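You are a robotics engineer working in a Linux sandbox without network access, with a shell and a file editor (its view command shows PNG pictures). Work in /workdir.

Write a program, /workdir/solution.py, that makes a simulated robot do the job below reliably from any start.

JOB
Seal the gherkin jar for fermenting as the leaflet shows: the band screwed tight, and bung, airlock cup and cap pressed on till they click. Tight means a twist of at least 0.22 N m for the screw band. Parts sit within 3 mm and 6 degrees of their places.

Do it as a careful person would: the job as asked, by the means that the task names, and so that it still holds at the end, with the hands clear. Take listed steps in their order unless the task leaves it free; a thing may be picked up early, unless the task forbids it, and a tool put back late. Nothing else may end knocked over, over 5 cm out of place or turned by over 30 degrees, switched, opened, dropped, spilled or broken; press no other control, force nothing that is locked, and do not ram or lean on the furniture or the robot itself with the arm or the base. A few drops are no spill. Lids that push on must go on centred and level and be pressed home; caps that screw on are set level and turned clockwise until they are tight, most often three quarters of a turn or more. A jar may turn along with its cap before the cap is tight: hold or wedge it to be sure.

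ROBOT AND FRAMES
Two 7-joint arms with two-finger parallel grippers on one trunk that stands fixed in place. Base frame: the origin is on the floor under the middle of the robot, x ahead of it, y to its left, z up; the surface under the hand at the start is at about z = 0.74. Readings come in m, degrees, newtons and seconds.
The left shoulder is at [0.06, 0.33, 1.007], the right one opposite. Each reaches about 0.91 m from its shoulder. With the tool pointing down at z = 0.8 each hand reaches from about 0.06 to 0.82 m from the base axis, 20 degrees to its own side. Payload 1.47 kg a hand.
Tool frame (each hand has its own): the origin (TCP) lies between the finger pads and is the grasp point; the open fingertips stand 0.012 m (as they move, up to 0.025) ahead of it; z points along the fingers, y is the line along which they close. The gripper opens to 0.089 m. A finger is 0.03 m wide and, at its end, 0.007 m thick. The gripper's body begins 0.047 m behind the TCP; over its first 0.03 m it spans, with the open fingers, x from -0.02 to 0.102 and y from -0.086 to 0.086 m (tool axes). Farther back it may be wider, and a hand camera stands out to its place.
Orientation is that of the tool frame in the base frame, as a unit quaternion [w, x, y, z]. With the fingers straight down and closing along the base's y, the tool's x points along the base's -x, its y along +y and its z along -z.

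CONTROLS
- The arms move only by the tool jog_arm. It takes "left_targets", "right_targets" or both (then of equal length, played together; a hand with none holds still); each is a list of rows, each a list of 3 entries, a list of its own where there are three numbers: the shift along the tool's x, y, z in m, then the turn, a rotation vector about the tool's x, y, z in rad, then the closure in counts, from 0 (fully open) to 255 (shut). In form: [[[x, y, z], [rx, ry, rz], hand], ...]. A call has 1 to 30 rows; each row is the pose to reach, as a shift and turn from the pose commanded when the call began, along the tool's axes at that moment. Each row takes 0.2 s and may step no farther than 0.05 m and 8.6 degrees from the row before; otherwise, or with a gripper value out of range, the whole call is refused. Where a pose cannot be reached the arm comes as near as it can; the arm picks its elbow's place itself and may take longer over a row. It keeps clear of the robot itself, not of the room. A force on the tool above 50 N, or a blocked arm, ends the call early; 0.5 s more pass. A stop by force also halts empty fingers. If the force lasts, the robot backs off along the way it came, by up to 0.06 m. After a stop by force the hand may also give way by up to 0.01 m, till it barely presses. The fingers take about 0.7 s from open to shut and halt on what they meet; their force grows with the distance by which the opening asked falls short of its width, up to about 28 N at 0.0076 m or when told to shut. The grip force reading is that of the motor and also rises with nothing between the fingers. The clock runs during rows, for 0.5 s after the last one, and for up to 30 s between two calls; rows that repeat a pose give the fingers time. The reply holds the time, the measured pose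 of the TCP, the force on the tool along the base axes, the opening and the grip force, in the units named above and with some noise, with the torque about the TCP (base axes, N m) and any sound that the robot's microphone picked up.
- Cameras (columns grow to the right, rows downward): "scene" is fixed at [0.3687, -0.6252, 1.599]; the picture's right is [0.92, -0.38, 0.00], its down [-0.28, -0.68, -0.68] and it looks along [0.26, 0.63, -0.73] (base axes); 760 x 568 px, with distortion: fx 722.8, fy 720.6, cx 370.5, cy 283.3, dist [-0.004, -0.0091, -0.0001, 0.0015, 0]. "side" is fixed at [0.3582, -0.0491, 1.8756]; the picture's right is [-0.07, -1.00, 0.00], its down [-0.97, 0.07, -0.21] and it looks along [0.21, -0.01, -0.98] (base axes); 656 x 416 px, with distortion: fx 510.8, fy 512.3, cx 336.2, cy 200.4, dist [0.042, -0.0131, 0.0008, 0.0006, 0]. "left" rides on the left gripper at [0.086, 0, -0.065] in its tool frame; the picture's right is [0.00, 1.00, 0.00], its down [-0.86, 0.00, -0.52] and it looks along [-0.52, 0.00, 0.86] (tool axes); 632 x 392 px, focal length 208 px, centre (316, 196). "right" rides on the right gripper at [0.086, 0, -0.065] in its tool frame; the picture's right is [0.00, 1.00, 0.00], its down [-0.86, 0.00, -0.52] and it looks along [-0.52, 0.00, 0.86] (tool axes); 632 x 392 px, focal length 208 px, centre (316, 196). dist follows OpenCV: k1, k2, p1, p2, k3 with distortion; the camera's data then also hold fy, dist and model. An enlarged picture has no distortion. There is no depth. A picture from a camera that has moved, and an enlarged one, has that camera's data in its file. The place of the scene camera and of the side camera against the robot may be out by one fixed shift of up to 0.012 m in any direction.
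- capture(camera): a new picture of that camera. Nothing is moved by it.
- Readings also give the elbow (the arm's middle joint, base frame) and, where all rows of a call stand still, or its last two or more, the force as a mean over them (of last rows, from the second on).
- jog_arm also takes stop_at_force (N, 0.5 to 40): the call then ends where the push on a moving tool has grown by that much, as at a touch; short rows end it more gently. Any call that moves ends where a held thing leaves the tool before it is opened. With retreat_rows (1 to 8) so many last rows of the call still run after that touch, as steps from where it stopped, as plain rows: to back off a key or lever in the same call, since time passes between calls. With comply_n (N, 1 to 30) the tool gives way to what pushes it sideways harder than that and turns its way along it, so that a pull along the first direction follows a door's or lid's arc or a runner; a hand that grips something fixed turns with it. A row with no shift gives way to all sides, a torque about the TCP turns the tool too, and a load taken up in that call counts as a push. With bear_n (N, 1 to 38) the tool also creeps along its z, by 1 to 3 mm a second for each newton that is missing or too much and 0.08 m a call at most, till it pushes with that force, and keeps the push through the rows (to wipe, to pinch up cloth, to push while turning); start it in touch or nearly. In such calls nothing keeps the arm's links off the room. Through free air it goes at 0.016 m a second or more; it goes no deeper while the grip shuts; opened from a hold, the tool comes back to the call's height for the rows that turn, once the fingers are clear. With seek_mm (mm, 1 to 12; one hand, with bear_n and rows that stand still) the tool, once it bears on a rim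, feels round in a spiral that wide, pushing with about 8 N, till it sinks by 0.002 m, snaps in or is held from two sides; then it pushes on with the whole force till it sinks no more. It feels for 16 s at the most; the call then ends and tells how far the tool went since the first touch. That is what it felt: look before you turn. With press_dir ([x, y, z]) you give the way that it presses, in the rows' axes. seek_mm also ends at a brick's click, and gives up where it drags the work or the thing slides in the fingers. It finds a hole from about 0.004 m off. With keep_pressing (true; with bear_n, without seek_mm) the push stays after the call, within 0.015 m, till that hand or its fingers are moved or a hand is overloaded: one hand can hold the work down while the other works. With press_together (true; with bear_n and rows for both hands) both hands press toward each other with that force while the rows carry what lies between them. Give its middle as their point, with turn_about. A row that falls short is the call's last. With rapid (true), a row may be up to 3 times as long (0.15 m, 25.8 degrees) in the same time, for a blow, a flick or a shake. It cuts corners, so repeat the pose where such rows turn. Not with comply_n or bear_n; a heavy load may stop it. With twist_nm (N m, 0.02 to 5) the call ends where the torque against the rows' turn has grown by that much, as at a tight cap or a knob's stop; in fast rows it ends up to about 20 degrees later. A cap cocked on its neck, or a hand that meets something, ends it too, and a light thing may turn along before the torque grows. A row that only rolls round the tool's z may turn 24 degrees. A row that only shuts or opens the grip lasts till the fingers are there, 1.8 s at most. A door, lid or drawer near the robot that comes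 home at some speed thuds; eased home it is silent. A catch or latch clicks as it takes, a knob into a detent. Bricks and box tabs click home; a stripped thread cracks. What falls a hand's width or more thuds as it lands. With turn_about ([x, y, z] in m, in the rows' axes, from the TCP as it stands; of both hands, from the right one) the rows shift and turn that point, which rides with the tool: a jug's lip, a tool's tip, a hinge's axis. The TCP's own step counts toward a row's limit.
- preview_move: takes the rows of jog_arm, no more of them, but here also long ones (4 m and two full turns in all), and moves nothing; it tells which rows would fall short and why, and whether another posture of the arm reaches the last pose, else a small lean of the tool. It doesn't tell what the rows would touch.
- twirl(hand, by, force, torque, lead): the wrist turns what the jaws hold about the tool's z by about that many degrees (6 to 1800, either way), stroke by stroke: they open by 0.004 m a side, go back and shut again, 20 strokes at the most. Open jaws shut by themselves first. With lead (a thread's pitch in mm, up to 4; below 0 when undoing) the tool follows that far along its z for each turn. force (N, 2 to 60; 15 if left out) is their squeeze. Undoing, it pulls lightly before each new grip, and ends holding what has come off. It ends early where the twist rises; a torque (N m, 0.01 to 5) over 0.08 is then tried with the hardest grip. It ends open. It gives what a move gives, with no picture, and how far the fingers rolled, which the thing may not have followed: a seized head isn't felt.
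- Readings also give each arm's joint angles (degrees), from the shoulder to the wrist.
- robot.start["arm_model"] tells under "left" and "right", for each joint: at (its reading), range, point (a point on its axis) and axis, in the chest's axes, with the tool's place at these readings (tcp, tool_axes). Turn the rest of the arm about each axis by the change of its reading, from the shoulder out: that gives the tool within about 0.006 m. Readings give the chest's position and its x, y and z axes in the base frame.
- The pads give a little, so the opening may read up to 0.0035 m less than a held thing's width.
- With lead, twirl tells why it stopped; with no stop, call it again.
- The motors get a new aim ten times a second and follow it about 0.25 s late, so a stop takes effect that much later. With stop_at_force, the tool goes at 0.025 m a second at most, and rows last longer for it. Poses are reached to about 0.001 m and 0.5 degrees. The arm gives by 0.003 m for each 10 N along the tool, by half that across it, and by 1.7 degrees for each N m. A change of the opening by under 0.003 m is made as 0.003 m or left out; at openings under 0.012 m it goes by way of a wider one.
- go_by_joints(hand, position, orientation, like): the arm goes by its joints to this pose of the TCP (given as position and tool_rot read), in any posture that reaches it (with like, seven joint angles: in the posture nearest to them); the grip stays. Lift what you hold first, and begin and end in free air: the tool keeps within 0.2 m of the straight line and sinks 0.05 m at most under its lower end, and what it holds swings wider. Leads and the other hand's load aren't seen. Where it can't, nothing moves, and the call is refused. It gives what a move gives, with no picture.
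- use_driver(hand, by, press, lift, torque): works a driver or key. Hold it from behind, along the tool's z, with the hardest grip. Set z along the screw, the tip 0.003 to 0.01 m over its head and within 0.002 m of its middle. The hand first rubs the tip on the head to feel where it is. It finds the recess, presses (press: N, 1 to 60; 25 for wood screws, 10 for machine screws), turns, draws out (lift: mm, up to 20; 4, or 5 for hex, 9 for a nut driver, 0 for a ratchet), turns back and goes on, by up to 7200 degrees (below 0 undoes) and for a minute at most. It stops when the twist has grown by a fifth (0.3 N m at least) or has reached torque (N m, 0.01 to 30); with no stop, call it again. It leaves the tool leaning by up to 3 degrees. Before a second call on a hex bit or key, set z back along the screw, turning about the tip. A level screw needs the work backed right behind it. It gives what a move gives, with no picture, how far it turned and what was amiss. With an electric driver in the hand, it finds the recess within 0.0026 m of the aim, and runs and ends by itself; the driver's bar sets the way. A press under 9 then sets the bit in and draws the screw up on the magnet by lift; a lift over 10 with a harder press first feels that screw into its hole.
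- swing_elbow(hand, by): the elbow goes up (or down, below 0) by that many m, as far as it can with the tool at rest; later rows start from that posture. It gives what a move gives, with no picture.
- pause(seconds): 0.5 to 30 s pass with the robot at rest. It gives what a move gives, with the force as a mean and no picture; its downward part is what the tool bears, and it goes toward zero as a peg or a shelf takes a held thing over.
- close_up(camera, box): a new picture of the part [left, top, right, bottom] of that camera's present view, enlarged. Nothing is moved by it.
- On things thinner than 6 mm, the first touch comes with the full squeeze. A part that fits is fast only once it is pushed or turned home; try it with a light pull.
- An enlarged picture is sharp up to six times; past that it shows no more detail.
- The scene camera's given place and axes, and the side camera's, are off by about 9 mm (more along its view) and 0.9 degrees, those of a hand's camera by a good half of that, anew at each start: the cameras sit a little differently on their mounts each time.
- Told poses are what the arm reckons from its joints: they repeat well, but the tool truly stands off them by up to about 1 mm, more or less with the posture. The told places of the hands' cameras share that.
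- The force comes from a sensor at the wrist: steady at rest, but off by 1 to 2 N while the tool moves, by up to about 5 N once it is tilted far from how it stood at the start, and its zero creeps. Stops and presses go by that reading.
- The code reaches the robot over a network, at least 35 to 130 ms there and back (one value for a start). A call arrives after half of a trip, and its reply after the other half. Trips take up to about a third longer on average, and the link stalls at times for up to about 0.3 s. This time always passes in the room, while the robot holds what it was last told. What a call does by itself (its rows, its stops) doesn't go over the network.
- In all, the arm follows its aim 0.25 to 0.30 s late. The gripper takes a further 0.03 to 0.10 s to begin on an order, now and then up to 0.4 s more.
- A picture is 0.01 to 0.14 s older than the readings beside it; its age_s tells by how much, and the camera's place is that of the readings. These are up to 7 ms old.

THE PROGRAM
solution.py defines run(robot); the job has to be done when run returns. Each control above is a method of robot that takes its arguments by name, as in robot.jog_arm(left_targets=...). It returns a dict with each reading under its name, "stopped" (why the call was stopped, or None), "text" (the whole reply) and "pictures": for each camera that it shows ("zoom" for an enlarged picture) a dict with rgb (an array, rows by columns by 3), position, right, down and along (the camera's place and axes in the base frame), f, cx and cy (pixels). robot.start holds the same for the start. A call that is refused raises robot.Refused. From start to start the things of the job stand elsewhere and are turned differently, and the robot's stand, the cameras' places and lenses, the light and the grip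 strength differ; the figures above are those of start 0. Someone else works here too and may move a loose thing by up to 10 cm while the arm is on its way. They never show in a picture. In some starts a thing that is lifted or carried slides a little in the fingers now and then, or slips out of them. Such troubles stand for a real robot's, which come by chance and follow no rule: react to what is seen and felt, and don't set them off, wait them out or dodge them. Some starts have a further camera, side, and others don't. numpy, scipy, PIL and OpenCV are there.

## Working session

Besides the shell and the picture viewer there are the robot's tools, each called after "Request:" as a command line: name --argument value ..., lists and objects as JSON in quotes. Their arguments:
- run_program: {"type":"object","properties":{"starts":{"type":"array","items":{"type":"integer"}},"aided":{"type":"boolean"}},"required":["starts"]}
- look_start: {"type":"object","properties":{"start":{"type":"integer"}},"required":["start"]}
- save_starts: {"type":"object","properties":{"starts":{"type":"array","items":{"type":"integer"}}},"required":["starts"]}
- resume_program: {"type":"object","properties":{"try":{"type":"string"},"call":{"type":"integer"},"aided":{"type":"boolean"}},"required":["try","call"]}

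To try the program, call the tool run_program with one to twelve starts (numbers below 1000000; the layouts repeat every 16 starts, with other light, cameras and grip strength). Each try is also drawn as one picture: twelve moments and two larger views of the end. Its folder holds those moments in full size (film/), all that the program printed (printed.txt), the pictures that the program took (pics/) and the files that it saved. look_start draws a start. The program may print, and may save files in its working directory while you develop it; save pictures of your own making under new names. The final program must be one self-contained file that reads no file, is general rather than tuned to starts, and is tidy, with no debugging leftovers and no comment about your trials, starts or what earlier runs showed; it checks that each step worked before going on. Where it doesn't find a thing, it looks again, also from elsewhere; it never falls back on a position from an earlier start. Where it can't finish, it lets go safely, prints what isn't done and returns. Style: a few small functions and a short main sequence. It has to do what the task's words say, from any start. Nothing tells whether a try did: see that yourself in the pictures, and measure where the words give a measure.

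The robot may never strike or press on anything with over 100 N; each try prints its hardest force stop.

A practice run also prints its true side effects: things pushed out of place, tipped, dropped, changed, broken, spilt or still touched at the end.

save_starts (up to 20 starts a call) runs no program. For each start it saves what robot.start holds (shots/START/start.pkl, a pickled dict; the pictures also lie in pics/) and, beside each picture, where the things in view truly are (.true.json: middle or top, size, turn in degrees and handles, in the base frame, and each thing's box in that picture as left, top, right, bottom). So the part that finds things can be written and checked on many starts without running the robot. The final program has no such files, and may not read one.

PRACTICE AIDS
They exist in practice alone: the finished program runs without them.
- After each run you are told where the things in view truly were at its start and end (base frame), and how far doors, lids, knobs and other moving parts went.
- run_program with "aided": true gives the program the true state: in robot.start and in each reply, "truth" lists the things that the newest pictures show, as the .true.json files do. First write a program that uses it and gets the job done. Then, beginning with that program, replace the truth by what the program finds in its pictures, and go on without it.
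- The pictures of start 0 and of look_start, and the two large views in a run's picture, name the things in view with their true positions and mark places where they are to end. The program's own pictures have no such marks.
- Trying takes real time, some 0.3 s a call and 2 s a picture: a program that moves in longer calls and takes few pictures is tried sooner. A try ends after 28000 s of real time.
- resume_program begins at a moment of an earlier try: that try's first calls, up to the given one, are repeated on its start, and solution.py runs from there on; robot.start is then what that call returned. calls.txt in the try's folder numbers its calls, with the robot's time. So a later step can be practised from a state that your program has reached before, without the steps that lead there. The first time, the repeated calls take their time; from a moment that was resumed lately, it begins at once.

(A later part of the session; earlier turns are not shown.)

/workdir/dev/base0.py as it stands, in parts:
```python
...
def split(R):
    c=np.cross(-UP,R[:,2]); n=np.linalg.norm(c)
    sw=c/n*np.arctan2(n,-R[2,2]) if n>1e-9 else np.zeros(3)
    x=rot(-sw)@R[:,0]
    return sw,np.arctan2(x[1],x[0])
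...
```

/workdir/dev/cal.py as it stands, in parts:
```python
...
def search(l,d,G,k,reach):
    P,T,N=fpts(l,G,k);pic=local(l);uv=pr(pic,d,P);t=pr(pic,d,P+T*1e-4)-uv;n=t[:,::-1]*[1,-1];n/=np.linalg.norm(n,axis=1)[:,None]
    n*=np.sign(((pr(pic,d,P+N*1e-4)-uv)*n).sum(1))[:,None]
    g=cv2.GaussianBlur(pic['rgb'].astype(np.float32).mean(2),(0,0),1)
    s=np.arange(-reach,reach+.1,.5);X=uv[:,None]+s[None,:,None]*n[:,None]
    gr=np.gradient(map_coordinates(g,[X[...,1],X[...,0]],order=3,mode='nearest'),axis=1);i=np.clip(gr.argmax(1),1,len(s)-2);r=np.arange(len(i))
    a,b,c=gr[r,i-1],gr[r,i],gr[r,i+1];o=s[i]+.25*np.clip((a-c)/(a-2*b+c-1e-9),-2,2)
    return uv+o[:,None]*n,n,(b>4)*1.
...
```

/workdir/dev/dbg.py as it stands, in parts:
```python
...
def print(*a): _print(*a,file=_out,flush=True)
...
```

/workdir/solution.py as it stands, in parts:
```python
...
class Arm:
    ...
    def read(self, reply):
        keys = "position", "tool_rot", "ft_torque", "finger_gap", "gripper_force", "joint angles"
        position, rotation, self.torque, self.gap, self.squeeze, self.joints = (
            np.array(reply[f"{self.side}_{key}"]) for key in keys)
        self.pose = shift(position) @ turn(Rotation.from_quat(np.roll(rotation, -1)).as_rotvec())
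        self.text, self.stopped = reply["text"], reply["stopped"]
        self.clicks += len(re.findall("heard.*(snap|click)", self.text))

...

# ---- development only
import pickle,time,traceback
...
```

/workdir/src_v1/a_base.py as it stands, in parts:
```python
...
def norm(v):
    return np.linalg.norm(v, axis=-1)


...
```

Request:
run_program --starts '[2006,116,129,136,73,1012,1017,3003,3005,3007,3010,3012]' --aided true

```text
start 2006: the program ran to its end; ended at 1039 s after 706 calls; force stops 0; side effects: none; picture: runs/065_start2006/film.png
truly, at the start (base frame, m): gherkin jar middle [0.67, 0.037, 0.829], turned -107.0 degrees; pickle weight middle [0.496, 0.229, 0.751], turned -68.0 degrees; rubber jar seal middle [0.604, 0.303, 0.759], turned -147.0 degrees; holed jar lid middle [0.751, 0.137, 0.764], turned 90.0 degrees; airlock bell middle [0.75, -0.159, 0.777], turned 76.0 degrees; screw band middle [0.769, 0.378, 0.763], turned 13.0 degrees; rubber bung middle [0.502, -0.079, 0.75], turned -147.0 degrees; airlock cup middle [0.766, -0.024, 0.771], turned 106.0 degrees; airlock cap middle [0.501, 0.11, 0.747], turned -170.0 degrees; pickling board middle [0.66, 0.1, 0.755], turned -90.0 degrees
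truly, at the end (base frame, m): gherkin jar middle [0.592, 0.041, 0.829], turned -107.0 degrees; pickle weight middle [0.593, 0.041, 0.889], turned -89.0 degrees; rubber jar seal middle [0.592, 0.041, 0.902], turned -178.0 degrees; holed jar lid middle [0.591, 0.04, 0.911], turned 80.0 degrees; airlock bell middle [0.59, 0.038, 0.969], turned 123.0 degrees; screw band middle [0.592, 0.041, 0.903], turned 143.0 degrees; rubber bung middle [0.591, 0.04, 0.921], turned -158.0 degrees; airlock cup middle [0.591, 0.04, 0.956], turned 160.0 degrees; airlock cap middle [0.591, 0.04, 0.993], turned 146.0 degrees

start 116: the program ran to its end; ended at 1156 s after 809 calls; force stops 0; side effects: none; picture: runs/065_start116/film.png
truly, at the start (base frame, m): gherkin jar middle [0.639, 0.049, 0.829], turned -91.0 degrees; pickle weight middle [0.453, -0.099, 0.751], turned -167.0 degrees; rubber jar seal middle [0.475, 0.235, 0.752], turned -116.0 degrees; holed jar lid middle [0.739, 0.199, 0.764], turned 28.0 degrees; airlock bell middle [0.728, -0.213, 0.777], turned -139.0 degrees; screw band middle [0.732, 0.303, 0.763], turned 38.0 degrees; rubber bung middle [0.492, 0.091, 0.764], turned 132.0 degrees; airlock cup middle [0.732, 0.026, 0.771], turned -42.0 degrees; airlock cap middle [0.57, -0.11, 0.761], turned -114.0 degrees
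truly, at the end (base frame, m): gherkin jar middle [0.566, 0.024, 0.829], turned -90.0 degrees; pickle weight middle [0.566, 0.025, 0.889], turned -140.0 degrees; rubber jar seal middle [0.566, 0.024, 0.902], turned 15.0 degrees; holed jar lid middle [0.566, 0.023, 0.911], turned 15.0 degrees; airlock bell middle [0.565, 0.023, 0.969], turned -167.0 degrees; screw band middle [0.566, 0.024, 0.903], turned -177.0 degrees; rubber bung middle [0.566, 0.023, 0.921], turned -6.0 degrees; airlock cup middle [0.566, 0.023, 0.956], turned -141.0 degrees; airlock cap middle [0.566, 0.024, 0.993], turned -45.0 degrees

start 129: the program ran to its end; ended at 1020 s after 730 calls; force stops 1, the hardest at 50 N; side effects: none; picture: runs/065_start129/film.png
truly, at the start (base frame, m): gherkin jar middle [0.653, -0.105, 0.829], turned 75.0 degrees; pickle weight middle [0.458, -0.141, 0.751], turned -42.0 degrees; rubber jar seal middle [0.437, 0.124, 0.745], turned 102.0 degrees; holed jar lid middle [0.67, 0.045, 0.764], turned 89.0 degrees; airlock bell middle [0.72, -0.29, 0.777], turned 21.0 degrees; screw band middle [0.597, 0.245, 0.763], turned -145.0 degrees; rubber bung middle [0.533, 0.024, 0.764], turned -89.0 degrees; airlock cup middle [0.593, 0.076, 0.771], turned 155.0 degrees; airlock cap middle [0.537, -0.339, 0.761], turned -94.0 degrees; pickling board middle [0.605, -0.045, 0.755], turned -88.0 degrees
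truly, at the end (base frame, m): gherkin jar middle [0.574, -0.072, 0.829], turned 85.0 degrees; pickle weight middle [0.574, -0.071, 0.889], turned -3.0 degrees; holed jar lid middle [0.574, -0.072, 0.911], turned 68.0 degrees; airlock bell middle [0.574, -0.071, 0.969], turned 77.0 degrees; screw band middle [0.574, -0.072, 0.903], turned -4.0 degrees; rubber bung middle [0.574, -0.072, 0.921], turned -136.0 degrees; airlock cup middle [0.574, -0.072, 0.956], turned -137.0 degrees; airlock cap middle [0.573, -0.072, 0.993], turned -66.0 degrees

start 136: the program ran to its end; ended at 1071 s after 717 calls; force stops 0; side effects: none; picture: runs/065_start136/film.png
truly, at the start (base frame, m): gherkin jar middle [0.759, 0.273, 0.829], turned -142.0 degrees; pickle weight middle [0.52, 0.396, 0.76], turned -126.0 degrees; rubber jar seal middle [0.522, 0.024, 0.755], turned -170.0 degrees; holed jar lid middle [0.773, 0.151, 0.764], turned -67.0 degrees; airlock bell middle [0.698, -0.169, 0.777], turned 22.0 degrees; screw band middle [0.71, 0.409, 0.76], turned 164.0 degrees; rubber bung middle [0.63, 0.0, 0.764], turned -122.0 degrees; airlock cup middle [0.774, 0.077, 0.771], turned 40.0 degrees; airlock cap middle [0.533, -0.145, 0.761], turned 124.0 degrees
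truly, at the end (base frame, m): gherkin jar middle [0.587, 0.131, 0.829], turned -163.0 degrees; pickle weight middle [0.588, 0.132, 0.889], turned -164.0 degrees; rubber jar seal middle [0.587, 0.131, 0.902], turned -23.0 degrees; holed jar lid middle [0.587, 0.132, 0.911], turned -78.0 degrees; airlock bell middle [0.586, 0.132, 0.969], turned 57.0 degrees; screw band middle [0.587, 0.131, 0.903], turned -89.0 degrees; rubber bung middle [0.587, 0.132, 0.921], turned -158.0 degrees; airlock cup middle [0.587, 0.132, 0.956], turned -139.0 degrees; airlock cap middle [0.587, 0.131, 0.993], turned 153.0 degrees

start 73: the program ran to its end; ended at 1170 s after 770 calls; force stops 0; side effects: none; picture: runs/065_start73/film.png
truly, at the start (base frame, m): gherkin jar middle [0.682, -0.017, 0.829], turned 167.0 degrees; pickle weight middle [0.513, 0.271, 0.759], turned -65.0 degrees; rubber jar seal middle [0.492, 0.171, 0.745], turned -108.0 degrees; holed jar lid middle [0.801, -0.032, 0.757], turned -117.0 degrees; airlock bell middle [0.736, -0.304, 0.777], turned -107.0 degrees; screw band middle [0.794, 0.212, 0.76], turned 16.0 degrees; rubber bung middle [0.534, -0.372, 0.75], turned -29.0 degrees; airlock cup middle [0.669, 0.154, 0.771], turned -38.0 degrees; airlock cap middle [0.499, -0.254, 0.747], turned -28.0 degrees; pickling board middle [0.657, -0.027, 0.755], turned -90.0 degrees
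truly, at the end (base frame, m): gherkin jar middle [0.616, -0.008, 0.829], turned 166.0 degrees; pickle weight middle [0.617, -0.008, 0.889], turned -81.0 degrees; rubber jar seal middle [0.616, -0.008, 0.902], turned -134.0 degrees; holed jar lid middle [0.617, -0.008, 0.911], turned -105.0 degrees; airlock bell middle [0.617, -0.009, 0.969], turned -68.0 degrees; screw band middle [0.616, -0.008, 0.903], turned 165.0 degrees; rubber bung middle [0.617, -0.008, 0.921], turned -3.0 degrees; airlock cup middle [0.616, -0.008, 0.956], turned 170.0 degrees; airlock cap middle [0.616, -0.008, 0.993], turned -7.0 degrees

start 1012: the program ran to its end; ended at 931 s after 667 calls; force stops 0; side effects: none; picture: runs/065_start1012/film.png
truly, at the start (base frame, m): gherkin jar middle [0.639, 0.049, 0.829], turned -91.0 degrees; pickle weight middle [0.453, -0.099, 0.751], turned -167.0 degrees; rubber jar seal middle [0.475, 0.235, 0.752], turned -116.0 degrees; holed jar lid middle [0.739, 0.199, 0.764], turned 28.0 degrees; airlock bell middle [0.728, -0.213, 0.777], turned -139.0 degrees; screw band middle [0.732, 0.303, 0.763], turned 38.0 degrees; rubber bung middle [0.492, 0.091, 0.764], turned 132.0 degrees; airlock cup middle [0.732, 0.026, 0.771], turned -42.0 degrees; airlock cap middle [0.57, -0.11, 0.761], turned -114.0 degrees
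truly, at the end (base frame, m): gherkin jar middle [0.566, 0.019, 0.829], turned -86.0 degrees; pickle weight middle [0.566, 0.02, 0.889], turned -142.0 degrees; rubber jar seal middle [0.565, 0.019, 0.902], turned 2.0 degrees; holed jar lid middle [0.566, 0.019, 0.911], turned 21.0 degrees; airlock bell middle [0.565, 0.02, 0.969], turned -164.0 degrees; screw band middle [0.566, 0.019, 0.903], turned -178.0 degrees; rubber bung middle [0.566, 0.019, 0.921], turned 4.0 degrees; airlock cup middle [0.566, 0.019, 0.956], turned -138.0 degrees; airlock cap middle [0.566, 0.019, 0.993], turned -37.0 degrees

start 1017: the program ran to its end; ended at 1487 s after 971 calls; force stops 0; side effects: none; picture: runs/065_start1017/film.png
truly, at the start (base frame, m): gherkin jar middle [0.682, -0.017, 0.829], turned 167.0 degrees; pickle weight middle [0.513, 0.271, 0.759], turned -65.0 degrees; rubber jar seal middle [0.492, 0.171, 0.745], turned -108.0 degrees; holed jar lid middle [0.801, -0.032, 0.757], turned -117.0 degrees; airlock bell middle [0.736, -0.304, 0.777], turned -107.0 degrees; screw band middle [0.794, 0.212, 0.76], turned 16.0 degrees; rubber bung middle [0.534, -0.372, 0.75], turned -29.0 degrees; airlock cup middle [0.669, 0.154, 0.771], turned -38.0 degrees; airlock cap middle [0.499, -0.254, 0.747], turned -28.0 degrees; pickling board middle [0.657, -0.027, 0.755], turned -90.0 degrees
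truly, at the end (base frame, m): gherkin jar middle [0.611, -0.011, 0.829], turned 166.0 degrees; pickle weight middle [0.612, -0.011, 0.889], turned -137.0 degrees; holed jar lid middle [0.612, -0.011, 0.911], turned -99.0 degrees; airlock bell middle [0.611, -0.01, 0.969], turned -5.0 degrees; screw band middle [0.611, -0.011, 0.903], turned 149.0 degrees; rubber bung middle [0.612, -0.011, 0.921], turned -5.0 degrees; airlock cup middle [0.612, -0.011, 0.956], turned -178.0 degrees; airlock cap middle [0.611, -0.011, 0.993], turned -17.0 degrees

start 3003: the program ran to its end; ended at 985 s after 712 calls; force stops 0; side effects: none; picture: runs/065_start3003/film.png
truly, at the start (base frame, m): gherkin jar middle [0.643, 0.025, 0.829], turned -92.0 degrees; pickle weight middle [0.557, -0.132, 0.765], turned -177.0 degrees; rubber jar seal middle [0.585, 0.28, 0.759], turned 73.0 degrees; holed jar lid middle [0.701, 0.12, 0.764], turned 168.0 degrees; airlock bell middle [0.756, -0.319, 0.751], turned 176.0 degrees; screw band middle [0.761, 0.327, 0.762], turned -162.0 degrees; rubber bung middle [0.554, -0.003, 0.764], turned -123.0 degrees; airlock cup middle [0.74, 0.024, 0.771], turned 152.0 degrees; airlock cap middle [0.613, -0.21, 0.761], turned 178.0 degrees
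truly, at the end (base frame, m): gherkin jar middle [0.59, 0.107, 0.829], turned -82.0 degrees; pickle weight middle [0.591, 0.108, 0.889], turned -167.0 degrees; rubber jar seal middle [0.59, 0.107, 0.902], turned 53.0 degrees; holed jar lid middle [0.591, 0.107, 0.911], turned 177.0 degrees; airlock bell middle [0.59, 0.108, 0.969], turned -43.0 degrees; screw band middle [0.59, 0.107, 0.903], turned -64.0 degrees; rubber bung middle [0.591, 0.107, 0.921], turned -72.0 degrees; airlock cup middle [0.59, 0.107, 0.956], turned 170.0 degrees; airlock cap middle [0.59, 0.107, 0.993], turned -155.0 degrees

start 3005: the program ran to its end; ended at 1071 s after 744 calls; force stops 0; side effects: none; picture: runs/065_start3005/film.png
truly, at the start (base frame, m): gherkin jar middle [0.625, 0.053, 0.829], turned 93.0 degrees; pickle weight middle [0.441, 0.197, 0.751], turned -146.0 degrees; rubber jar seal middle [0.524, 0.051, 0.759], turned -147.0 degrees; holed jar lid middle [0.619, -0.061, 0.764], turned -149.0 degrees; airlock bell middle [0.686, -0.207, 0.777], turned -30.0 degrees; screw band middle [0.675, 0.305, 0.763], turned -68.0 degrees; rubber bung middle [0.448, -0.129, 0.75], turned 64.0 degrees; airlock cup middle [0.734, 0.016, 0.771], turned 153.0 degrees; airlock cap middle [0.546, -0.199, 0.761], turned -54.0 degrees; pickling board middle [0.61, 0.05, 0.755], turned -90.0 degrees
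truly, at the end (base frame, m): gherkin jar middle [0.598, 0.116, 0.829], turned 103.0 degrees; pickle weight middle [0.598, 0.116, 0.889], turned -151.0 degrees; holed jar lid middle [0.598, 0.116, 0.911], turned -139.0 degrees; airlock bell middle [0.598, 0.118, 0.969], turned -4.0 degrees; screw band middle [0.598, 0.116, 0.903], turned 86.0 degrees; rubber bung middle [0.598, 0.116, 0.921], turned 92.0 degrees; airlock cup middle [0.598, 0.117, 0.956], turned 9.0 degrees; airlock cap middle [0.598, 0.117, 0.993], turned -82.0 degrees

start 3007: the program ran to its end; ended at 921 s after 672 calls; force stops 0; side effects: none; picture: runs/065_start3007/film.png
truly, at the start (base frame, m): gherkin jar middle [0.704, 0.047, 0.829], turned 161.0 degrees; pickle weight middle [0.507, 0.257, 0.765], turned -73.0 degrees; rubber jar seal middle [0.537, 0.001, 0.759], turned -162.0 degrees; holed jar lid middle [0.7, 0.203, 0.764], turned 140.0 degrees; airlock bell middle [0.598, -0.238, 0.777], turned 27.0 degrees; screw band middle [0.679, 0.304, 0.763], turned -111.0 degrees; rubber bung middle [0.443, 0.018, 0.75], turned -39.0 degrees; airlock cup middle [0.586, -0.171, 0.771], turned -142.0 degrees; airlock cap middle [0.452, -0.049, 0.747], turned 31.0 degrees; pickling board middle [0.613, 0.021, 0.755], turned -90.0 degrees
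truly, at the end (base frame, m): gherkin jar middle [0.543, 0.11, 0.829], turned 161.0 degrees; pickle weight middle [0.543, 0.11, 0.889], turned -83.0 degrees; rubber jar seal middle [0.543, 0.11, 0.902], turned 137.0 degrees; holed jar lid middle [0.543, 0.11, 0.911], turned 130.0 degrees; airlock bell middle [0.544, 0.111, 0.969], turned 53.0 degrees; screw band middle [0.543, 0.11, 0.903], turned 50.0 degrees; rubber bung middle [0.543, 0.11, 0.921], turned 1.0 degrees; airlock cup middle [0.543, 0.11, 0.956], turned -169.0 degrees; airlock cap middle [0.543, 0.11, 0.993], turned 32.0 degrees

start 3010: the program ran to its end; ended at 1019 s after 714 calls; force stops 0; side effects: none; picture: runs/065_start3010/film.png
truly, at the start (base frame, m): gherkin jar middle [0.69, 0.149, 0.829], turned 118.0 degrees; pickle weight middle [0.493, 0.069, 0.765], turned 33.0 degrees; rubber jar seal middle [0.477, 0.338, 0.754], turned -91.0 degrees; holed jar lid middle [0.601, 0.275, 0.764], turned 28.0 degrees; airlock bell middle [0.693, -0.209, 0.777], turned 53.0 degrees; screw band middle [0.708, 0.311, 0.763], turned 158.0 degrees; rubber bung middle [0.541, -0.181, 0.764], turned 153.0 degrees; airlock cup middle [0.697, -0.095, 0.771], turned 36.0 degrees; airlock cap middle [0.469, -0.072, 0.758], turned -168.0 degrees
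truly, at the end (base frame, m): gherkin jar middle [0.593, 0.04, 0.829], turned 108.0 degrees; pickle weight middle [0.594, 0.039, 0.889], turned 164.0 degrees; holed jar lid middle [0.594, 0.04, 0.911], turned 12.0 degrees; airlock bell middle [0.593, 0.041, 0.969], turned 76.0 degrees; screw band middle [0.593, 0.04, 0.903], turned -58.0 degrees; rubber bung middle [0.594, 0.04, 0.921], turned 165.0 degrees; airlock cup middle [0.594, 0.04, 0.956], turned -177.0 degrees; airlock cap middle [0.594, 0.04, 0.993], turned 162.0 degrees

start 3012: the program ran to its end; ended at 1170 s after 826 calls; force stops 0; side effects: none; picture: runs/065_start3012/film.png
truly, at the start (base frame, m): gherkin jar middle [0.639, 0.049, 0.829], turned -91.0 degrees; pickle weight middle [0.453, -0.099, 0.751], turned -167.0 degrees; rubber jar seal middle [0.475, 0.235, 0.752], turned -116.0 degrees; holed jar lid middle [0.739, 0.199, 0.764], turned 28.0 degrees; airlock bell middle [0.728, -0.213, 0.777], turned -139.0 degrees; screw band middle [0.732, 0.303, 0.763], turned 38.0 degrees; rubber bung middle [0.492, 0.091, 0.764], turned 132.0 degrees; airlock cup middle [0.732, 0.026, 0.771], turned -42.0 degrees; airlock cap middle [0.57, -0.11, 0.761], turned -114.0 degrees
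truly, at the end (base frame, m): gherkin jar middle [0.567, 0.017, 0.829], turned -90.0 degrees; holed jar lid middle [0.567, 0.017, 0.911], turned 9.0 degrees; airlock bell middle [0.566, 0.017, 0.969], turned -162.0 degrees; screw band middle [0.567, 0.017, 0.903], turned -177.0 degrees; rubber bung middle [0.567, 0.017, 0.921], turned 7.0 degrees; airlock cup middle [0.567, 0.017, 0.956], turned -76.0 degrees; airlock cap middle [0.566, 0.017, 0.993], turned -33.0 degrees
```

```bash
cd /workdir && cat > dev/jolt.sh <<'E'
for f in runs/$1*/out.txt; do echo -n "$(echo $f | cut -d/ -f2): "; grep TRUE $f | python3 -c "
import sys,numpy as np
p=None;o=[]
for l in sys.stdin:
    L=eval(l.split('TRUE')[1]);j=[x for x in L if x[0]=='jar']
    if not j: continue
    j=j[0]
    if p:
        d=np.linalg.norm(np.subtract(j[1],p[1]))*1e3;a=(j[2]-p[2]+180)%360-180
        if d>1.5 or abs(a)>1: o.append(f'{L[0][0]} {d:.0f}/{a:.0f}')
    p=j
print(', '.join(o))"; done
E
bash dev/jolt.sh 065; grep -h -c "press<p" runs/065*/out.txt | tr '\n' ' '; echo; grep -h "passed its" -B2 runs/065*/out.txt | cut -c1-260; grep -H "press<p" runs/065*/out.txt | cut -c1-220; for f in runs/065*/out.txt; do echo "$(echo $f | cut -d/ -f2) snaps in push: $(grep 'touch<push' $f | grep -c heard) $(grep -E '^[a-z]+: |sealed|Stopped' $f | cut -c1-70 | tr '\n' '|')"; done; awk '/^==/{part=$2} part=="bell"||part=="cap"||part=="cup"' runs/065_start2006/out.txt | cut -c1-200
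```

```text
065_start1012: lid 0/5
065_start1017: 
065_start116: 
065_start129: 
065_start136: 
065_start2006: band 2/0
065_start3003: 
065_start3005: 
065_start3007: 
065_start3010: 
065_start3012: weight 24/3, weight 56/-2
065_start73: 
0 0 0 0 0 0 0 0 0 0 0 0 
  #80 sight bung [573.6 -71.3 927.7] d [-0.1  0.1  1.4] tilt 0.3 da 0.3 sh 0.96 0.4s
675 touch<press_home left 11.1 r [573.2 -71.8 962.3] F [0.5 0.2 1.2] T [-0.06  0.12 -0.02] gap 0.0096 0.1 ['stopped in row 9 (right hand): touch']
680 touch<push left 41.2 r [573.5 -72.  955.9] F [0.6 0.1 1.7] T [-0.06  0.18 -0.02] gap 0.0077 0.1 ['heard: snap', 'stops so far: 1, the hardest at 50 N', 'stopped in row 23 (right hand): the force on the tool passed its limit at 50 N (the readings are from a
065_start1012 snaps in push: 3 The jar is sealed.|
065_start1017 snaps in push: 3 weight: the left arm was stopped in row 10 (left hand): the held thing|bell: the bell stays off centre|cap: the cap lies otherwise than it seemed|The jar is sealed.|
065_start116 snaps in push: 3 seal: the left arm was stopped in row 6 (left hand): the held thing le|band: the left arm was stopped in row 8 (left hand): the held thing le|The jar is sealed.|
065_start129 snaps in push: 3 cup: the cup isn't where it should be|The jar is sealed.|
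065_start136 snaps in push: 3 seal: the left arm was stopped in row 4 (left hand): the held thing le|The jar is sealed.|
065_start2006 snaps in push: 3 The jar is sealed.|
065_start3003 snaps in push: 3 bell: the bell lies otherwise than it seemed|The jar is sealed.|
065_start3005 snaps in push: 3 cup: the right arm was stopped in row 4 (right hand): the held thing l|The jar is sealed.|
065_start3007 snaps in push: 3 The jar is sealed.|
065_start3010 snaps in push: 3 cup: the cup isn't where it should be|The jar is sealed.|
065_start3012 snaps in push: 3 weight: the jar isn't where it should be|weight: the left arm was stopped in row 12 (left hand): the held thing|cup: the cup isn't where it should be|The jar is sealed.|
065_start73 snaps in push: 3 band: the band isn't where it should be|The jar is sealed.|
== cup state 5 t 677.5
PLAN cup ((0, 100), 0.0) right pitch 80 w 34 hold [-65.2  -0.   30.9] to [0.59 0.04 0.92] lean/twist [(14, -97), (80, -56)] 0.5s
  #82 sight bung [591.5  40.2 921.3] d [-1.3 -0.4  0.3] tilt 0.0 da 0.0 sh 0.91 0.2s
  POSTURE 696 r [-148  -67  146   44   44   67   80] 1.0831 [ 0.76 -0.05  0.83]
  POSTURE 699 r [-130  -46  145   84   43   51   76] 1.1809 [ 0.66 -0.03  0.83]
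  POSTURE 701 r [-148  -67  146   43   44   68   80] 1.0788 [ 0.76 -0.05  0.83]
  #84 sight cup [763.1 -25.2 771.4] d [-2.5 -0.9  1.1] tilt 89.4 da 0.5 sh 0.63 0.5s
709 grip r [765.8 -53.2 790.1] F [ 0.2 -0.7  0.2] T [0.1  0.04 0.02] gap 0.0339 27.4 []
  #86 check_hold cup [-24.7   0.   23.6] d [ 0.1  0.  -0.1] tilt 99.5 da 0.5 sh 0.63 0.2s
  POSTURE 716 r [-65 -74  92 110  -7  26  87] 1.0828 [0.57 0.05 1.02]
  #87 check_hold cup [-25.3  -0.   24.1] d [-0.6 -0.   0.5] tilt 99.6 da 0.1 sh 0.73 0.2s
723 touch<lower_in left 14.2 r [573.5  47.  996.2] F [ 0.5  0.4 -0.4] T [ 0.    0.   -0.04] gap 0.0339 27.1 ['stopped in row 13 (right hand): touch']
725 press<lower_in left -10.8 r [572.1  46.5 985.4] F [3.5 1.7 7.9] T [ 0.04 -0.33  0.11] gap 0.0339 27.6 []
  #88 sight cup [591.7  40.4 957.3] d [ 0.7  0.7 -4.4] tilt 0.1 da 0.1 sh 0.76 0.5s
753 touch<press_home left 6.1 l [ 591.    39.6 1023.5] F [-0.3  0.5  0.7] T [-0.06 -0.03 -0.01] gap 0.0189 0.0 ['stopped in row 10 (left hand): touch']
758 touch<push left 46.7 l [ 590.6   40.9 1022.6] F [-0.3  1.1  1.7] T [-0.03 -0.04 -0.03] gap 0.0161 0.0 ['heard: snap', 'stopped in row 22 (left hand): touch']
  #90 sight cup [592.1  40.8 956.8] d [1.1 1.  0.8] tilt 0.8 da 0.8 sh 0.76 0.4s
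   TRUE [('cup', [0.591, 0.04, 0.956], 160.0, 1), ('jar', [0.592, 0.041, 0.829], -107.0, 0)]
== bell state 6 t 770.5
PLAN bell ((0, 20), 0.026000000000000002) right pitch 10 w 22 hold [-9.8 -0.  53.1] to [0.59 0.04 0.95] lean/twist [(10, -4), (10, -5)] 2.9s
  #92 sight cup [591.1  40.2 956.8] d [-0.9 -0.6  0.8] tilt 0.4 da 0.4 sh 0.74 0.5s
  #94 sight bell [ 749.6 -158.1  777.6] d [-0.3  0.8 -0.4] tilt 0.2 da 0.0 sh 0.77 0.2s
805 grip r [ 750.2 -157.9  808.7] F [ 0.2 -0.3  0. ] T [0.04 0.03 0.01] gap 0.022 27.1 []
  #96 check_hold bell [-6.2  0.1 31.3] d [-0.4  0.1  0.8] tilt 170.0 da 0.2 sh 0.94 0.2s
  #97 check_hold bell [-5.9  0.1 31. ] d [ 0.3 -0.  -0.2] tilt 170.1 da 0.1 sh 0.93 0.2s
820 touch<lower_in left 26.8 r [ 591.3   41.5 1024.4] F [ 0.4 -0.8  0.6] T [0.09 0.09 0.03] gap 0.022 27.1 ['stopped in row 19 (right hand): touch']
  #98 sight bell [591.2  42.  970.4] d [0.3 1.6 1.4] tilt 0.6 da 0.6 sh 0.90 0.4s
  #100 <genexpr> bell [590.8  42.7 969.6] d [-0.2  2.3  0.6] tilt 0.0 da 0.0 sh 0.86 0.2s
  #100 <genexpr> cup [591.5  41.2 956.4] d [0.5 0.8 0.4] tilt 0.0 da 0.0 sh 0.75 0.2s
  SLIDE [ 0.7 -1.5  0. ]
853 touch<slide_bell left 2.4 l [ 586.7   47.9 1020.5] F [-0.8  0.6  1.7] T [-0.05 -0.11  0.  ] gap 0.0035 0.0 ['stopped in row 27 (left hand): touch']
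860 slide_bell<slide_bell left -8.3 l [ 585.2   43.6 1025.6] F [-0.6  0.6 -0.2] T [-0.08 -0.09 -0.08] gap 0.0038 0.0 ['stopped in row 5 (left hand): the held thing left the tool']
  #102 <genexpr> bell [589.2  39.5 970.6] d [-1.7 -0.9  1.6] tilt 0.0 da 0.0 sh 0.85 0.2s
  #102 <genexpr> cup [592.1  40.7 957.1] d [1.1 0.4 1.1] tilt 0.0 da 0.0 sh 0.69 0.2s
  SLIDE [2.7 1.2 0. ]
879 touch<slide_bell left 1.3 l [ 585.    44.6 1020.4] F [0.1 0.5 1.8] T [ 0.01 -0.24  0.09] gap 0.0018 2.4 ['stopped in row 28 (left hand): touch']
880 slide_bell<slide_bell left 2.9 l [ 585.1   44.8 1020.3] F [-0.2  0.3  0.2] T [-0.02 -0.04 -0.02] gap 0.0007 2.3 ['stopped in row 2 (left hand): the held thing left the tool']
881 slide_bell<slide_bell left 0.0 l [ 585.6   44.  1020.3] F [-0.7 -0.1  0.1] T [ 0.   -0.11  0.04] gap 0.0038 0.1 ['stopped in row 3 (left hand): the held thing left the tool']
  #104 <genexpr> bell [588.7  39.2 969.9] d [-2.3 -1.2  0.9] tilt 0.0 da 0.0 sh 0.84 0.2s
  #104 <genexpr> cup [591.8  40.7 956.9] d [0.8 0.3 0.9] tilt 0.0 da 0.0 sh 0.69 0.2s
  SLIDE [2.7 1.3 0. ]
902 touch<slide_bell left 1.8 l [ 584.4   43.6 1020.2] F [-0.6  0.6 -0.1] T [-0.06 -0.08 -0.02] gap 0.0 5.4 ['stopped in row 26 (left hand): touch']
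909 slide_bell<slide_bell left -8.5 l [ 585.5   42.2 1025.3] F [-0.6  0.3 -0.5] T [-0.05 -0.13 -0.03] gap 0.0038 0.0 ['stopped in row 5 (left hand): the held thing left the tool']
  #106 <genexpr> bell [589.1  39.  969.9] d [-1.8 -1.4  0.9] tilt 0.0 da 0.0 sh 0.89 0.3s
  #106 <genexpr> cup [591.5  40.6 956.7] d [0.6 0.3 0.7] tilt 0.0 da 0.0 sh 0.75 0.2s
  SLIDE [2.4 1.7 0. ]
928 touch<slide_bell left 1.5 l [ 584.9   44.  1019.9] F [-0.2  0.4  0.2] T [-0.04 -0.06 -0.02] gap 0.0 5.5 ['stopped in row 28 (left hand): touch']
934 slide_bell<slide_bell left -8.4 l [ 586.2   43.1 1025.3] F [-0.6  0.6 -0.2] T [-0.07 -0.09 -0.06] gap 0.0038 0.0 ['stopped in row 5 (left hand): the held thing left the tool']
  #108 <genexpr> bell [590.2  38.8 969. ] d [-0.7 -1.6  0. ] tilt 0.0 da 0.0 sh 0.80 0.2s
  #108 <genexpr> cup [591.3  40.8 955.8] d [ 0.4  0.5 -0.2] tilt 0.0 da 0.0 sh 0.68 0.2s
   TRUE [('bell', [0.59, 0.038, 0.969], 123.0, 0), ('jar', [0.592, 0.041, 0.829], -107.0, 0)]
== cap state 7 t 947.1
PLAN cap ((0, 30), 0.0) left pitch 10 w 40 hold [-0.9 -0.  27.7] to [0.59 0.04 0.99] lean/twist [(10, 40), (10, -1)] 0.7s
  #110 sight cup [591.7  40.4 956.5] d [0.7 0.  0.5] tilt 0.7 da 0.7 sh 0.63 0.5s
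  #112 sight cap [501.5 110.6 747.3] d [-0.   0.5 -0.1] tilt 0.7 da 0.0 sh 0.98 0.3s
977 grip l [497.2 109.3 767.9] F [-0.3  0.2  0.1] T [-0.04 -0.06 -0.01] gap 0.0403 23.7 []
  #114 check_hold cap [ 0.8 -0.  20.6] d [ 0.5 -0.  -0.2] tilt 170.2 da 0.2 sh 0.98 0.2s
  #115 check_hold cap [ 0.9 -0.  20.5] d [ 0.1 -0.  -0.1] tilt 170.2 da 0.0 sh 0.98 0.2s
990 touch<lower_in left 13.0 l [ 587.8   42.7 1023. ] F [-0.2  0.6 -0.3] T [-0.08 -0.04 -0.02] gap 0.0403 23.4 ['stopped in row 10 (left hand): touch']
993 press<lower_in left -8.3 l [ 586.7   42.7 1014.7] F [-0.7  0.2 10.8] T [-0.09 -0.05 -0.01] gap 0.0403 23.6 []
  #116 sight cap [591.1  40.9 995.1] d [ 0.4  0.1 -2.7] tilt 0.7 da 0.7 sh 0.98 0.8s
1016 touch<press_home left 6.4 l [ 590.2   40.  1026.7] F [-0.6  0.2  0.3] T [-0.03 -0.11 -0.01] gap 0.0143 0.0 ['stopped in row 11 (left hand): touch']
1021 touch<push left 46.5 l [ 590.4   40.2 1025.6] F [-1.1  0.6  1.7] T [-0.07 -0.07 -0.01] gap 0.0143 0.0 ['heard: snap', 'stopped in row 22 (left hand): touch']
  #118 sight cap [591.5  40.7 993. ] d [ 0.9  0.  -0. ] tilt 0.9 da 0.9 sh 0.90 0.5s
   TRUE [('cap', [0.591, 0.04, 0.993], 146.0, 1), ('jar', [0.592, 0.041, 0.829], -107.0, 0)]
The jar is sealed.
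```

```bash
cd /workdir && cat > dev/bells.py <<'E'
import sys,glob,re,numpy as np
for f in sorted(sum((glob.glob(f'/workdir/runs/{r}*/out.txt') for r in sys.argv[1:]),[])):
    o=[];part=None
    for l in open(f):
        if l.startswith('=='): part=l.split()[1]
        if part!='bell': continue
        v=lambda:np.array(re.findall(r'\[([^\]]*)\]',l)[0].split(),float)
        if '<genexpr> bell' in l: b=v()
        if '<genexpr> cup' in l: d=(b-v())[:2];o.append(f'({d[0]:.1f},{d[1]:.1f})')
        if 'touch<slide_bell' in l: o.append('g'+re.search(r'gap (\S+ \S+)',l)[1].replace('0.00',''))
        if 'TRUE' in l:
            L=dict((x[0],x[1]) for x in eval(l.split('TRUE')[1]))
            if len(L)==2 and abs(L['bell'][2]-.969)<.003: o.append('T'+str((np.subtract(L['bell'],L['jar'])[:2]*1e3).round().astype(int).tolist()))
    if o: print(f.split('/')[-2],' '.join(o))
E
python dev/bells.py 052 065; ls runs | grep -E "^04[1-9]|^05[01]" | tr '\n' ' '; cat dev/x9.py; cat dev/x0.py
```

```text
052_start128 (-2.2,0.9) g34 0.0 (0.1,2.3) (-0.3,1.2) T[1, 1]
052_start129 (0.1,0.3) T[-1, 0]
052_start131 (-0.9,0.8) T[0, 0]
052_start133 (-1.0,0.4) T[0, 0]
052_start135 (0.1,0.2) T[1, 0]
052_start136 (0.7,-1.2) T[0, -1]
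052_start137 (0.0,0.4) T[1, 1]
052_start138 (-0.7,0.6) T[-1, 1]
052_start139 (1.0,-1.2) T[1, -2]
052_start140 (-0.8,-0.2) T[0, 0]
052_start142 (-0.7,-1.6) g36 0.3 (-0.5,1.7) g39 0.7 (-1.1,-0.1) T[0, 0]
052_start143 (-0.3,1.0) T[-1, 1]
065_start1012 (-0.7,0.9) T[-1, 1]
065_start1017 (-2.1,-0.8) g31 0.0 (-1.6,0.9) g37 0.1 (-1.2,2.3) g4 0.0 (-0.9,2.4) g4 0.7 (-0.9,3.5) g0.0 5.7 T[-1, 4] (-1.2,3.2) g0.0 11.8 (-1.0,1.3) T[0, 2]
065_start116 (-0.6,-0.2) T[-1, -1]
065_start129 (0.2,1.2) T[0, 1]
065_start136 (-0.5,0.2) T[-1, 1]
065_start2006 (-0.7,1.5) g35 0.0 (-2.9,-1.2) g18 2.4 (-3.1,-1.5) g0.0 5.4 (-2.4,-1.6) g0.0 5.5 (-1.1,-2.0) T[-2, -3]
065_start3003 (-0.2,1.0) T[0, 1]
065_start3005 (0.2,1.3) T[0, 2]
065_start3007 (0.4,1.5) T[1, 1]
065_start3010 (-0.3,1.0) T[0, 1]
065_start3012 (0.0,-0.4) T[-1, 0]
065_start73 (0.2,-1.6) g32 0.1 (0.8,-1.0) T[1, -1]
041_start122 042_start122 043_start122 044_start122 045_start122 046_start122 047_start122 048_start122 049_start122 050_start122 051_start122 
def jj(A): return ' '.join('%d'%v for v in A.joints)
def gj(A,pose,like=ELBOW_UP):
    try:
        A.read(A.call("go_by_joints",hand=A.side,position=origin(pose).tolist(),orientation=np.roll(Rotation.from_matrix(pose[:3,:3]).as_quat(),1).tolist(),like=like));return True
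    except Trouble as e: print('   refused',jj(A),like)
OUT=[-130,45,135,127,-20,90,0]
def back(A,like=ELBOW_UP):
    with suppress(Trouble): A.move(A.rest)
    if not gj(A,A.rest,like): gj(A,A.rest,OUT if like is ELBOW_UP else ELBOW_UP);gj(A,A.rest,like)
def run(robot):
    S=Scene(robot);R,L=S.arms
    for A in S.arms: A.home()
    for az in (-20,0,15,30,45,60):
      o=[]
      for J in ((.53,0),(.6,0),(.54,.11),(.59,.13),(.634,.206),(.68,.19),(.64,.07)):
        back(R)
        hand=R.facing([*J,.88])@turn(R.sign*az*DEG*Z)@DOWN@turn(90*DEG*Y)@shift(-.003*Z);way=[raised(hand,.008),raised(hand@shift(-.09*Z),.008),raised(hand@shift(-.12*Z),.1)]
        r='' if R.can_move(*way[::-1]) else 'PV '
        try: R.move(way[2],way[1]);R.touch(way[0])
        except Trouble as e: r+='SHORT '
        r+=jj(R)
        try: R.move(*way[1:]);R.move(R.rest);r+=' tw'*bool(R.is_twisted())
        except Trouble as e: r+=' OUT'
        o.append(r)
      print(az,' | '.join(o))
def leave(S,P,extra=.008):
    A=P.arm;A.grip(KINDS[P.name].width*MM+extra);say(A,'opened');S.stack.append(P.name);A.move(backed(A.pose,.03),step=.01);A.move(aloft(S,A,P.put));A.park();STATES.append(state(S));tsay(A.robot,*S.stack[-2:],'jar')
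def bring(S,n):
    find(S,n);P=plan_move(S,n,S.seat(n),KINDS[n].lean,KINDS[n].drop*MM)
    try: take(S,P)
    except Trouble as e:
        print(e);P.arm.move(aloft(S,P.arm,P.take));return bring(S,n)
    say(P.arm,'taken');g=bring_over(S,P);say(P.arm,'hover');print('  goal',(origin(g)*1e3).round(1));return P,P.arm,g

def watch(S,B,z):
    J=origin(S.poses['jar']);Rr=turn(-B.sign*65*DEG*Z)@DOWN@turn(90*DEG*Y);B.move(shift(np.array([*J[:2],z])-axis(Rr)*.14-Z*.07)@Rr)
    return lambda r=.045: B.look(np.array([*J[:2],z]),r)
def press(A,force,n=2,**k):
    A.jog([A.pose]*n,bear_n=force,press_dir=(-Z@A.pose[:3,:3]).tolist(),**k)
def hz(A,g): print('   above goal',((origin(A.pose)-origin(g))*1e3).round(1))
```

```bash
cd /workdir && for r in 041 043 045 047 048 049 050 051; do echo "#### $r"; python - <<E
s=open('runs/${r}_start122/solution.py').read()
i=s.index('def hz(A,g)') if 'def hz(A,g)' in s else s.index('# ---- development only')-10
print(s[i:s.index('# ---- development only')].split('\n',1)[1][:1900] if '$r' in ('047','049','050') else '')
E
grep -v -E "^  #|POSTURE|^[0-9]+ " runs/${r}_start122/out.txt | cut -c1-170 | head -22; done
```

```text
#### 041

#### 043

#### 045

Traceback (most recent call last):
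  File "solution.py", line 1635, in run
    try: _run(robot)
         ~~~~^^^^^^^
  File "solution.py", line 1580, in run
    P.hold=hold;P.take=aim(P,f.pose);A.settle(backed(P.take,.03));close_on(P);A.move(backed(A.pose,.035),step=.01)
                                                                  ~~~~~~~~^^^
  File "solution.py", line 1091, in close_on
    if plan.arm.touch(plan.take):
       ~~~~~~~~~~~~~~^^^^^^^^^^^
  File "solution.py", line 571, in touch
    raise Trouble(f"the {self.side} hand lost what it held")
<run_path>.Trouble: the right hand lost what it held

#### 047
def run(robot):
    S=restore(robot,'040_start122',7);A=S.arms[0];A.closure=cnt(13)
    A.move(raised(A.pose,.06))
    hold=inverse(A.pose)@shift([.6316,-.0394,.946+.025+.06])
    P=Plan('bell',A,10,.022,hold,A.pose,A.pose);check_hold(P)
    spot=shift([.62,-.24,BOARD]);S.poses.pop('cap');spot=shift([.66,-.3,BOARD])
    P.put=aim(P,spot);carry(S,P,raised(P.put,.04))
    for var in ['two']*8+['one']*8:
        check_hold(P);A.settle(raised(aim(P,spot),.025));pre=A.pose@P.hold
        if var=='one': A.grip(.0228)
        if var=='two': A.grip(.0197);A.grip(.0228)
        A.load=();g=A.gap;A.grip(.033);A.move(backed(A.pose,.02),step=.01)
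        f=sight(S,A,'bell',spot,level=True)
        d=(origin(f.pose)-origin(pre))*[1,1,0]@A.pose[:3,:3];_print(var,g,(d[:2]*1e3).round(1),round(f.share,2),round(tilt(pre),1))
        P.hold=hold;P.take=aim(P,f.pose);A.settle(backed(P.take,.03));close_on(P);A.move(backed(A.pose,.035),step=.01)


Traceback (most recent call last):
  File "solution.py", line 1635, in run
    try: _run(robot)
         ~~~~^^^^^^^
  File "solution.py", line 1578, in run
    f=sight(S,A,'bell',spot,level=True)
  File "solution.py", line 1086, in sight
    raise Trouble(f"the {name} isn't where it should be")
<run_path>.Trouble: the bell isn't where it should be

#### 048

#### 049
VAR='now'
def bell_off(S):
    A=S.arms[0];seat=S.seat('bell')
    A.move(A.leaned(A.facing([*seat[:2,3],S.top()+.07])@DOWN));h=A.pose;V=[]
    for spot in vantage_points(S,A,'bell',seat):
        A.move(h,spot);V.append(A.look(middle('bell',seat),extent('bell')+.01))
    A.move(h)
    b=fit_near(['bell'],V,seat);c=fit_near(['cup'],V,S.seat('cup'),level=True)
    d=mouth('bell',b.pose)-mouth('cup',c.pose);_print(VAR,(d*1e3).round(1),round(norm(d[:2])*1e3,1),round(tilt(b.pose),1));return b.pose,c.pose

def nudge(S,b,goal,force,spin=0):
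    A=S.arms[0];top=mouth('bell',b);d=(goal-top)*[1,1,0]
    at=top-(0 if spin else .003)*unit(d)
    hand=A.facing(at)@turn(-spin/2*DEG*Z)@DOWN@turn(40*DEG*Y)@shift([.0155,0,-fingertip(0)])
    A.move(raised(hand,.04));A.grip(0.001);A.settle(raised(hand,.01));hit=A.touch(raised(hand,-.003),force=force,step=.5*MM)
    _print(hit,((origin(A.pose)-origin(hand))*1e3).round(1),A.reply['right_wrist_force'],end=' ')
    h=A.pose
    A.jog([shift(d*k/12)@turn(spin*k/12*DEG*Z,at)@h for k in range(1,13)]+[shift(d)@turn(spin*DEG*Z,at)@h]*2);_print(A.reply['right_wrist_force'],A.stopped)
    A.move(raised(A.pose,.03),step=.004);A.grip(.06)
def run(robot):
    S=restore(robot,'040_start122',7);A=S.arms[0];A.closure=cnt(13)
    A.jog([shift([-.001,.0015,.001])@A.pose]*2);A.grip(.021);A.grip(.0242)
    A.grip(.03);A.move(backed(A.pose),step=.01);S.stack.append('bell');b,c=bell_off(S)
    for f,spin in ((1.5,0),(3,0),(2,50),(2,50)):
        g=mouth('cup',c);o=(mouth('bell',b)-g)*[1,1,0]
        if norm(o)<.001: g=g+[.002,-.002,0]
        nudge(S,b,g,f,spin);b,c=bell_off(S)


#### 050
VAR='now'
def bell_off(S):
    A=S.arms[0];seat=S.seat('bell')
    A.move(A.leaned(A.facing([*seat[:2,3],S.top()+.07])@DOWN));h=A.pose;V=[]
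    for spot in vantage_points(S,A,'bell',seat):
        A.move(h,spot);V.append(A.look(middle('bell',seat),extent('bell')+.01))
    A.move(h)
    b=fit_near(['bell'],V,seat);c=fit_near(['cup'],V,S.seat('cup'),level=True)
    d=mouth('bell',b.pose)-mouth('cup',c.pose);_print(VAR,(d*1e3).round(1),round(norm(d[:2])*1e3,1),round(tilt(b.pose),1));return b.pose,c.pose

def nudge(S,b,goal,force,spin=0):
    A=S.arms[0];top=mouth('bell',b);d=(goal-top)*[1,1,0]
    at=top-(0 if spin else .003)*unit(d)
    hand=A.facing(at)@turn(-spin/2*DEG*Z)@DOWN@turn(40*DEG*Y)@shift([.0155,0,-fingertip(0)])
    A.move(raised(hand,.04));A.grip(0.002);A.settle(raised(hand,.01));hit=A.touch(raised(hand,-.003),force=2,step=.5*MM)
    _print(hit,((origin(A.pose)-origin(hand))*1e3).round(1),A.reply['right_wrist_force'],end=' ')
    A.jog([raised(A.pose,-force*.35*MM)]*2);_print(A.reply['right_wrist_force'],end=' ');h=A.pose
    A.jog([shift(d*k/12)@turn(spin*k/12*DEG*Z,at)@h for k in range(1,13)]+[shift(d)@turn(spin*DEG*Z,at)@h]*2);_print(A.reply['right_wrist_force'],A.stopped)
    A.move(raised(A.pose,.03),step=.004);A.grip(.06)
def run(robot):
    S=restore(robot,'040_start122',7);A=S.arms[0];A.closure=cnt(13)
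    A.jog([shift([-.001,.0015,.001])@A.pose]*2);A.grip(.021);A.grip(.0242)
    A.grip(.03);A.move(backed(A.pose),step=.01);S.stack.append('bell');b,c=bell_off(S)
    for f,spin in ((4,0),(4,18),(4,-18),(4,50),(4,-50)):
        g=mouth('cup',c);o=(mouth('bell',b)-g)*[1,1,0]
        if norm(o)<.001: g=g+[.002,-.002,0]
        nudge(S,b,g,f,spin);b,c=bell_off(S)


Traceback (most recent call last):
  File "solution.py", line 1647, in run
    try: _run(robot)
         ~~~~^^^^^^^
  File "solution.py", line 1592, in run
    nudge(S,b,g,f,spin);b,c=bell_off(S)
    ~~~~~^^^^^^^^^^^^^^
  File "solution.py", line 1584, in nudge
    A.move(raised(A.pose,.03),step=.004);A.grip(.06)
    ~~~~~~^^^^^^^^^^^^^^^^^^^^^^^^^^^^^^
  File "solution.py", line 558, in move
    raise Trouble(f"the {self.side} arm was {self.stopped}")
<run_path>.Trouble: the right arm was stopped in row 4 (right hand): the held thing left the tool; the commanded pose is now the measured one

#### 051
```

```bash
cd /workdir && awk '$2>820 && $2<850' runs/065_start2006/calls.txt | tr '\n' ';'; awk '/^==/{part=$2} part=="bell"' runs/065_start1017/out.txt | grep -E "^[0-9]+ |SLIDE" | cut -c1-170 | head -8
```

```text
557 820.4 s jog_arm;558 821.9 s jog_arm;559 823.1 s jog_arm;560 825.0 s jog_arm;561 829.2 s jog_arm;562 830.8 s go_by_joints;563 833.8 s jog_arm;564 834.1 s preview_move;565 835.5 s jog_arm;566 835.7 s close_up;567 837.1 s jog_arm;568 837.3 s close_up;569 838.2 s jog_arm;570 838.8 s preview_move;571 840.2 s jog_arm;572 840.4 s close_up;573 842.0 s jog_arm;574 842.2 s close_up;575 843.0 s jog_arm;576 844.7 s jog_arm;577 847.2 s jog_arm;1084 grip r [ 730.  -303.   806.1] F [-0.4  0.4  0.3] T [ 0.01 -0.06 -0.01] gap 0.0211 22.4 []
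1100 touch<lower_in left 27.3 r [ 606.6  -13.3 1022.3] F [-0.3  0.4  0.6] T [ 0.   -0.09  0.  ] gap 0.0211 22.5 ['stopped in row 19 (right hand): touch']
  SLIDE [2.2 0.8 0. ]
1129 touch<slide_bell left 2.3 r [ 602.9  -12.  1020.1] F [ 2.8 -0.8  0.4] T [0.16 0.23 0.14] gap 0.0031 0.0 ['stopped in row 28 (right hand): touch']
1136 slide_bell<slide_bell left -8.7 r [ 606.7  -13.4 1024.8] F [ 2.2 -0.9 -0.1] T [0.19 0.23 0.23] gap 0.004 0.1 ['stopped in row 4 (right hand): the held thing left the
  SLIDE [ 1.6 -0.9  0. ]
1155 touch<slide_bell left 2.3 r [ 603.9  -10.6 1020.1] F [ 2.4 -0.8  0.4] T [0.16 0.23 0.13] gap 0.0037 0.1 ['stopped in row 26 (right hand): touch']
1162 slide_bell<slide_bell left -7.9 r [ 608.   -13.9 1025.6] F [ 2.  -0.8 -0.4] T [0.19 0.18 0.19] gap 0.004 0.1 ['stopped in row 5 (right hand): the held thing left the
```

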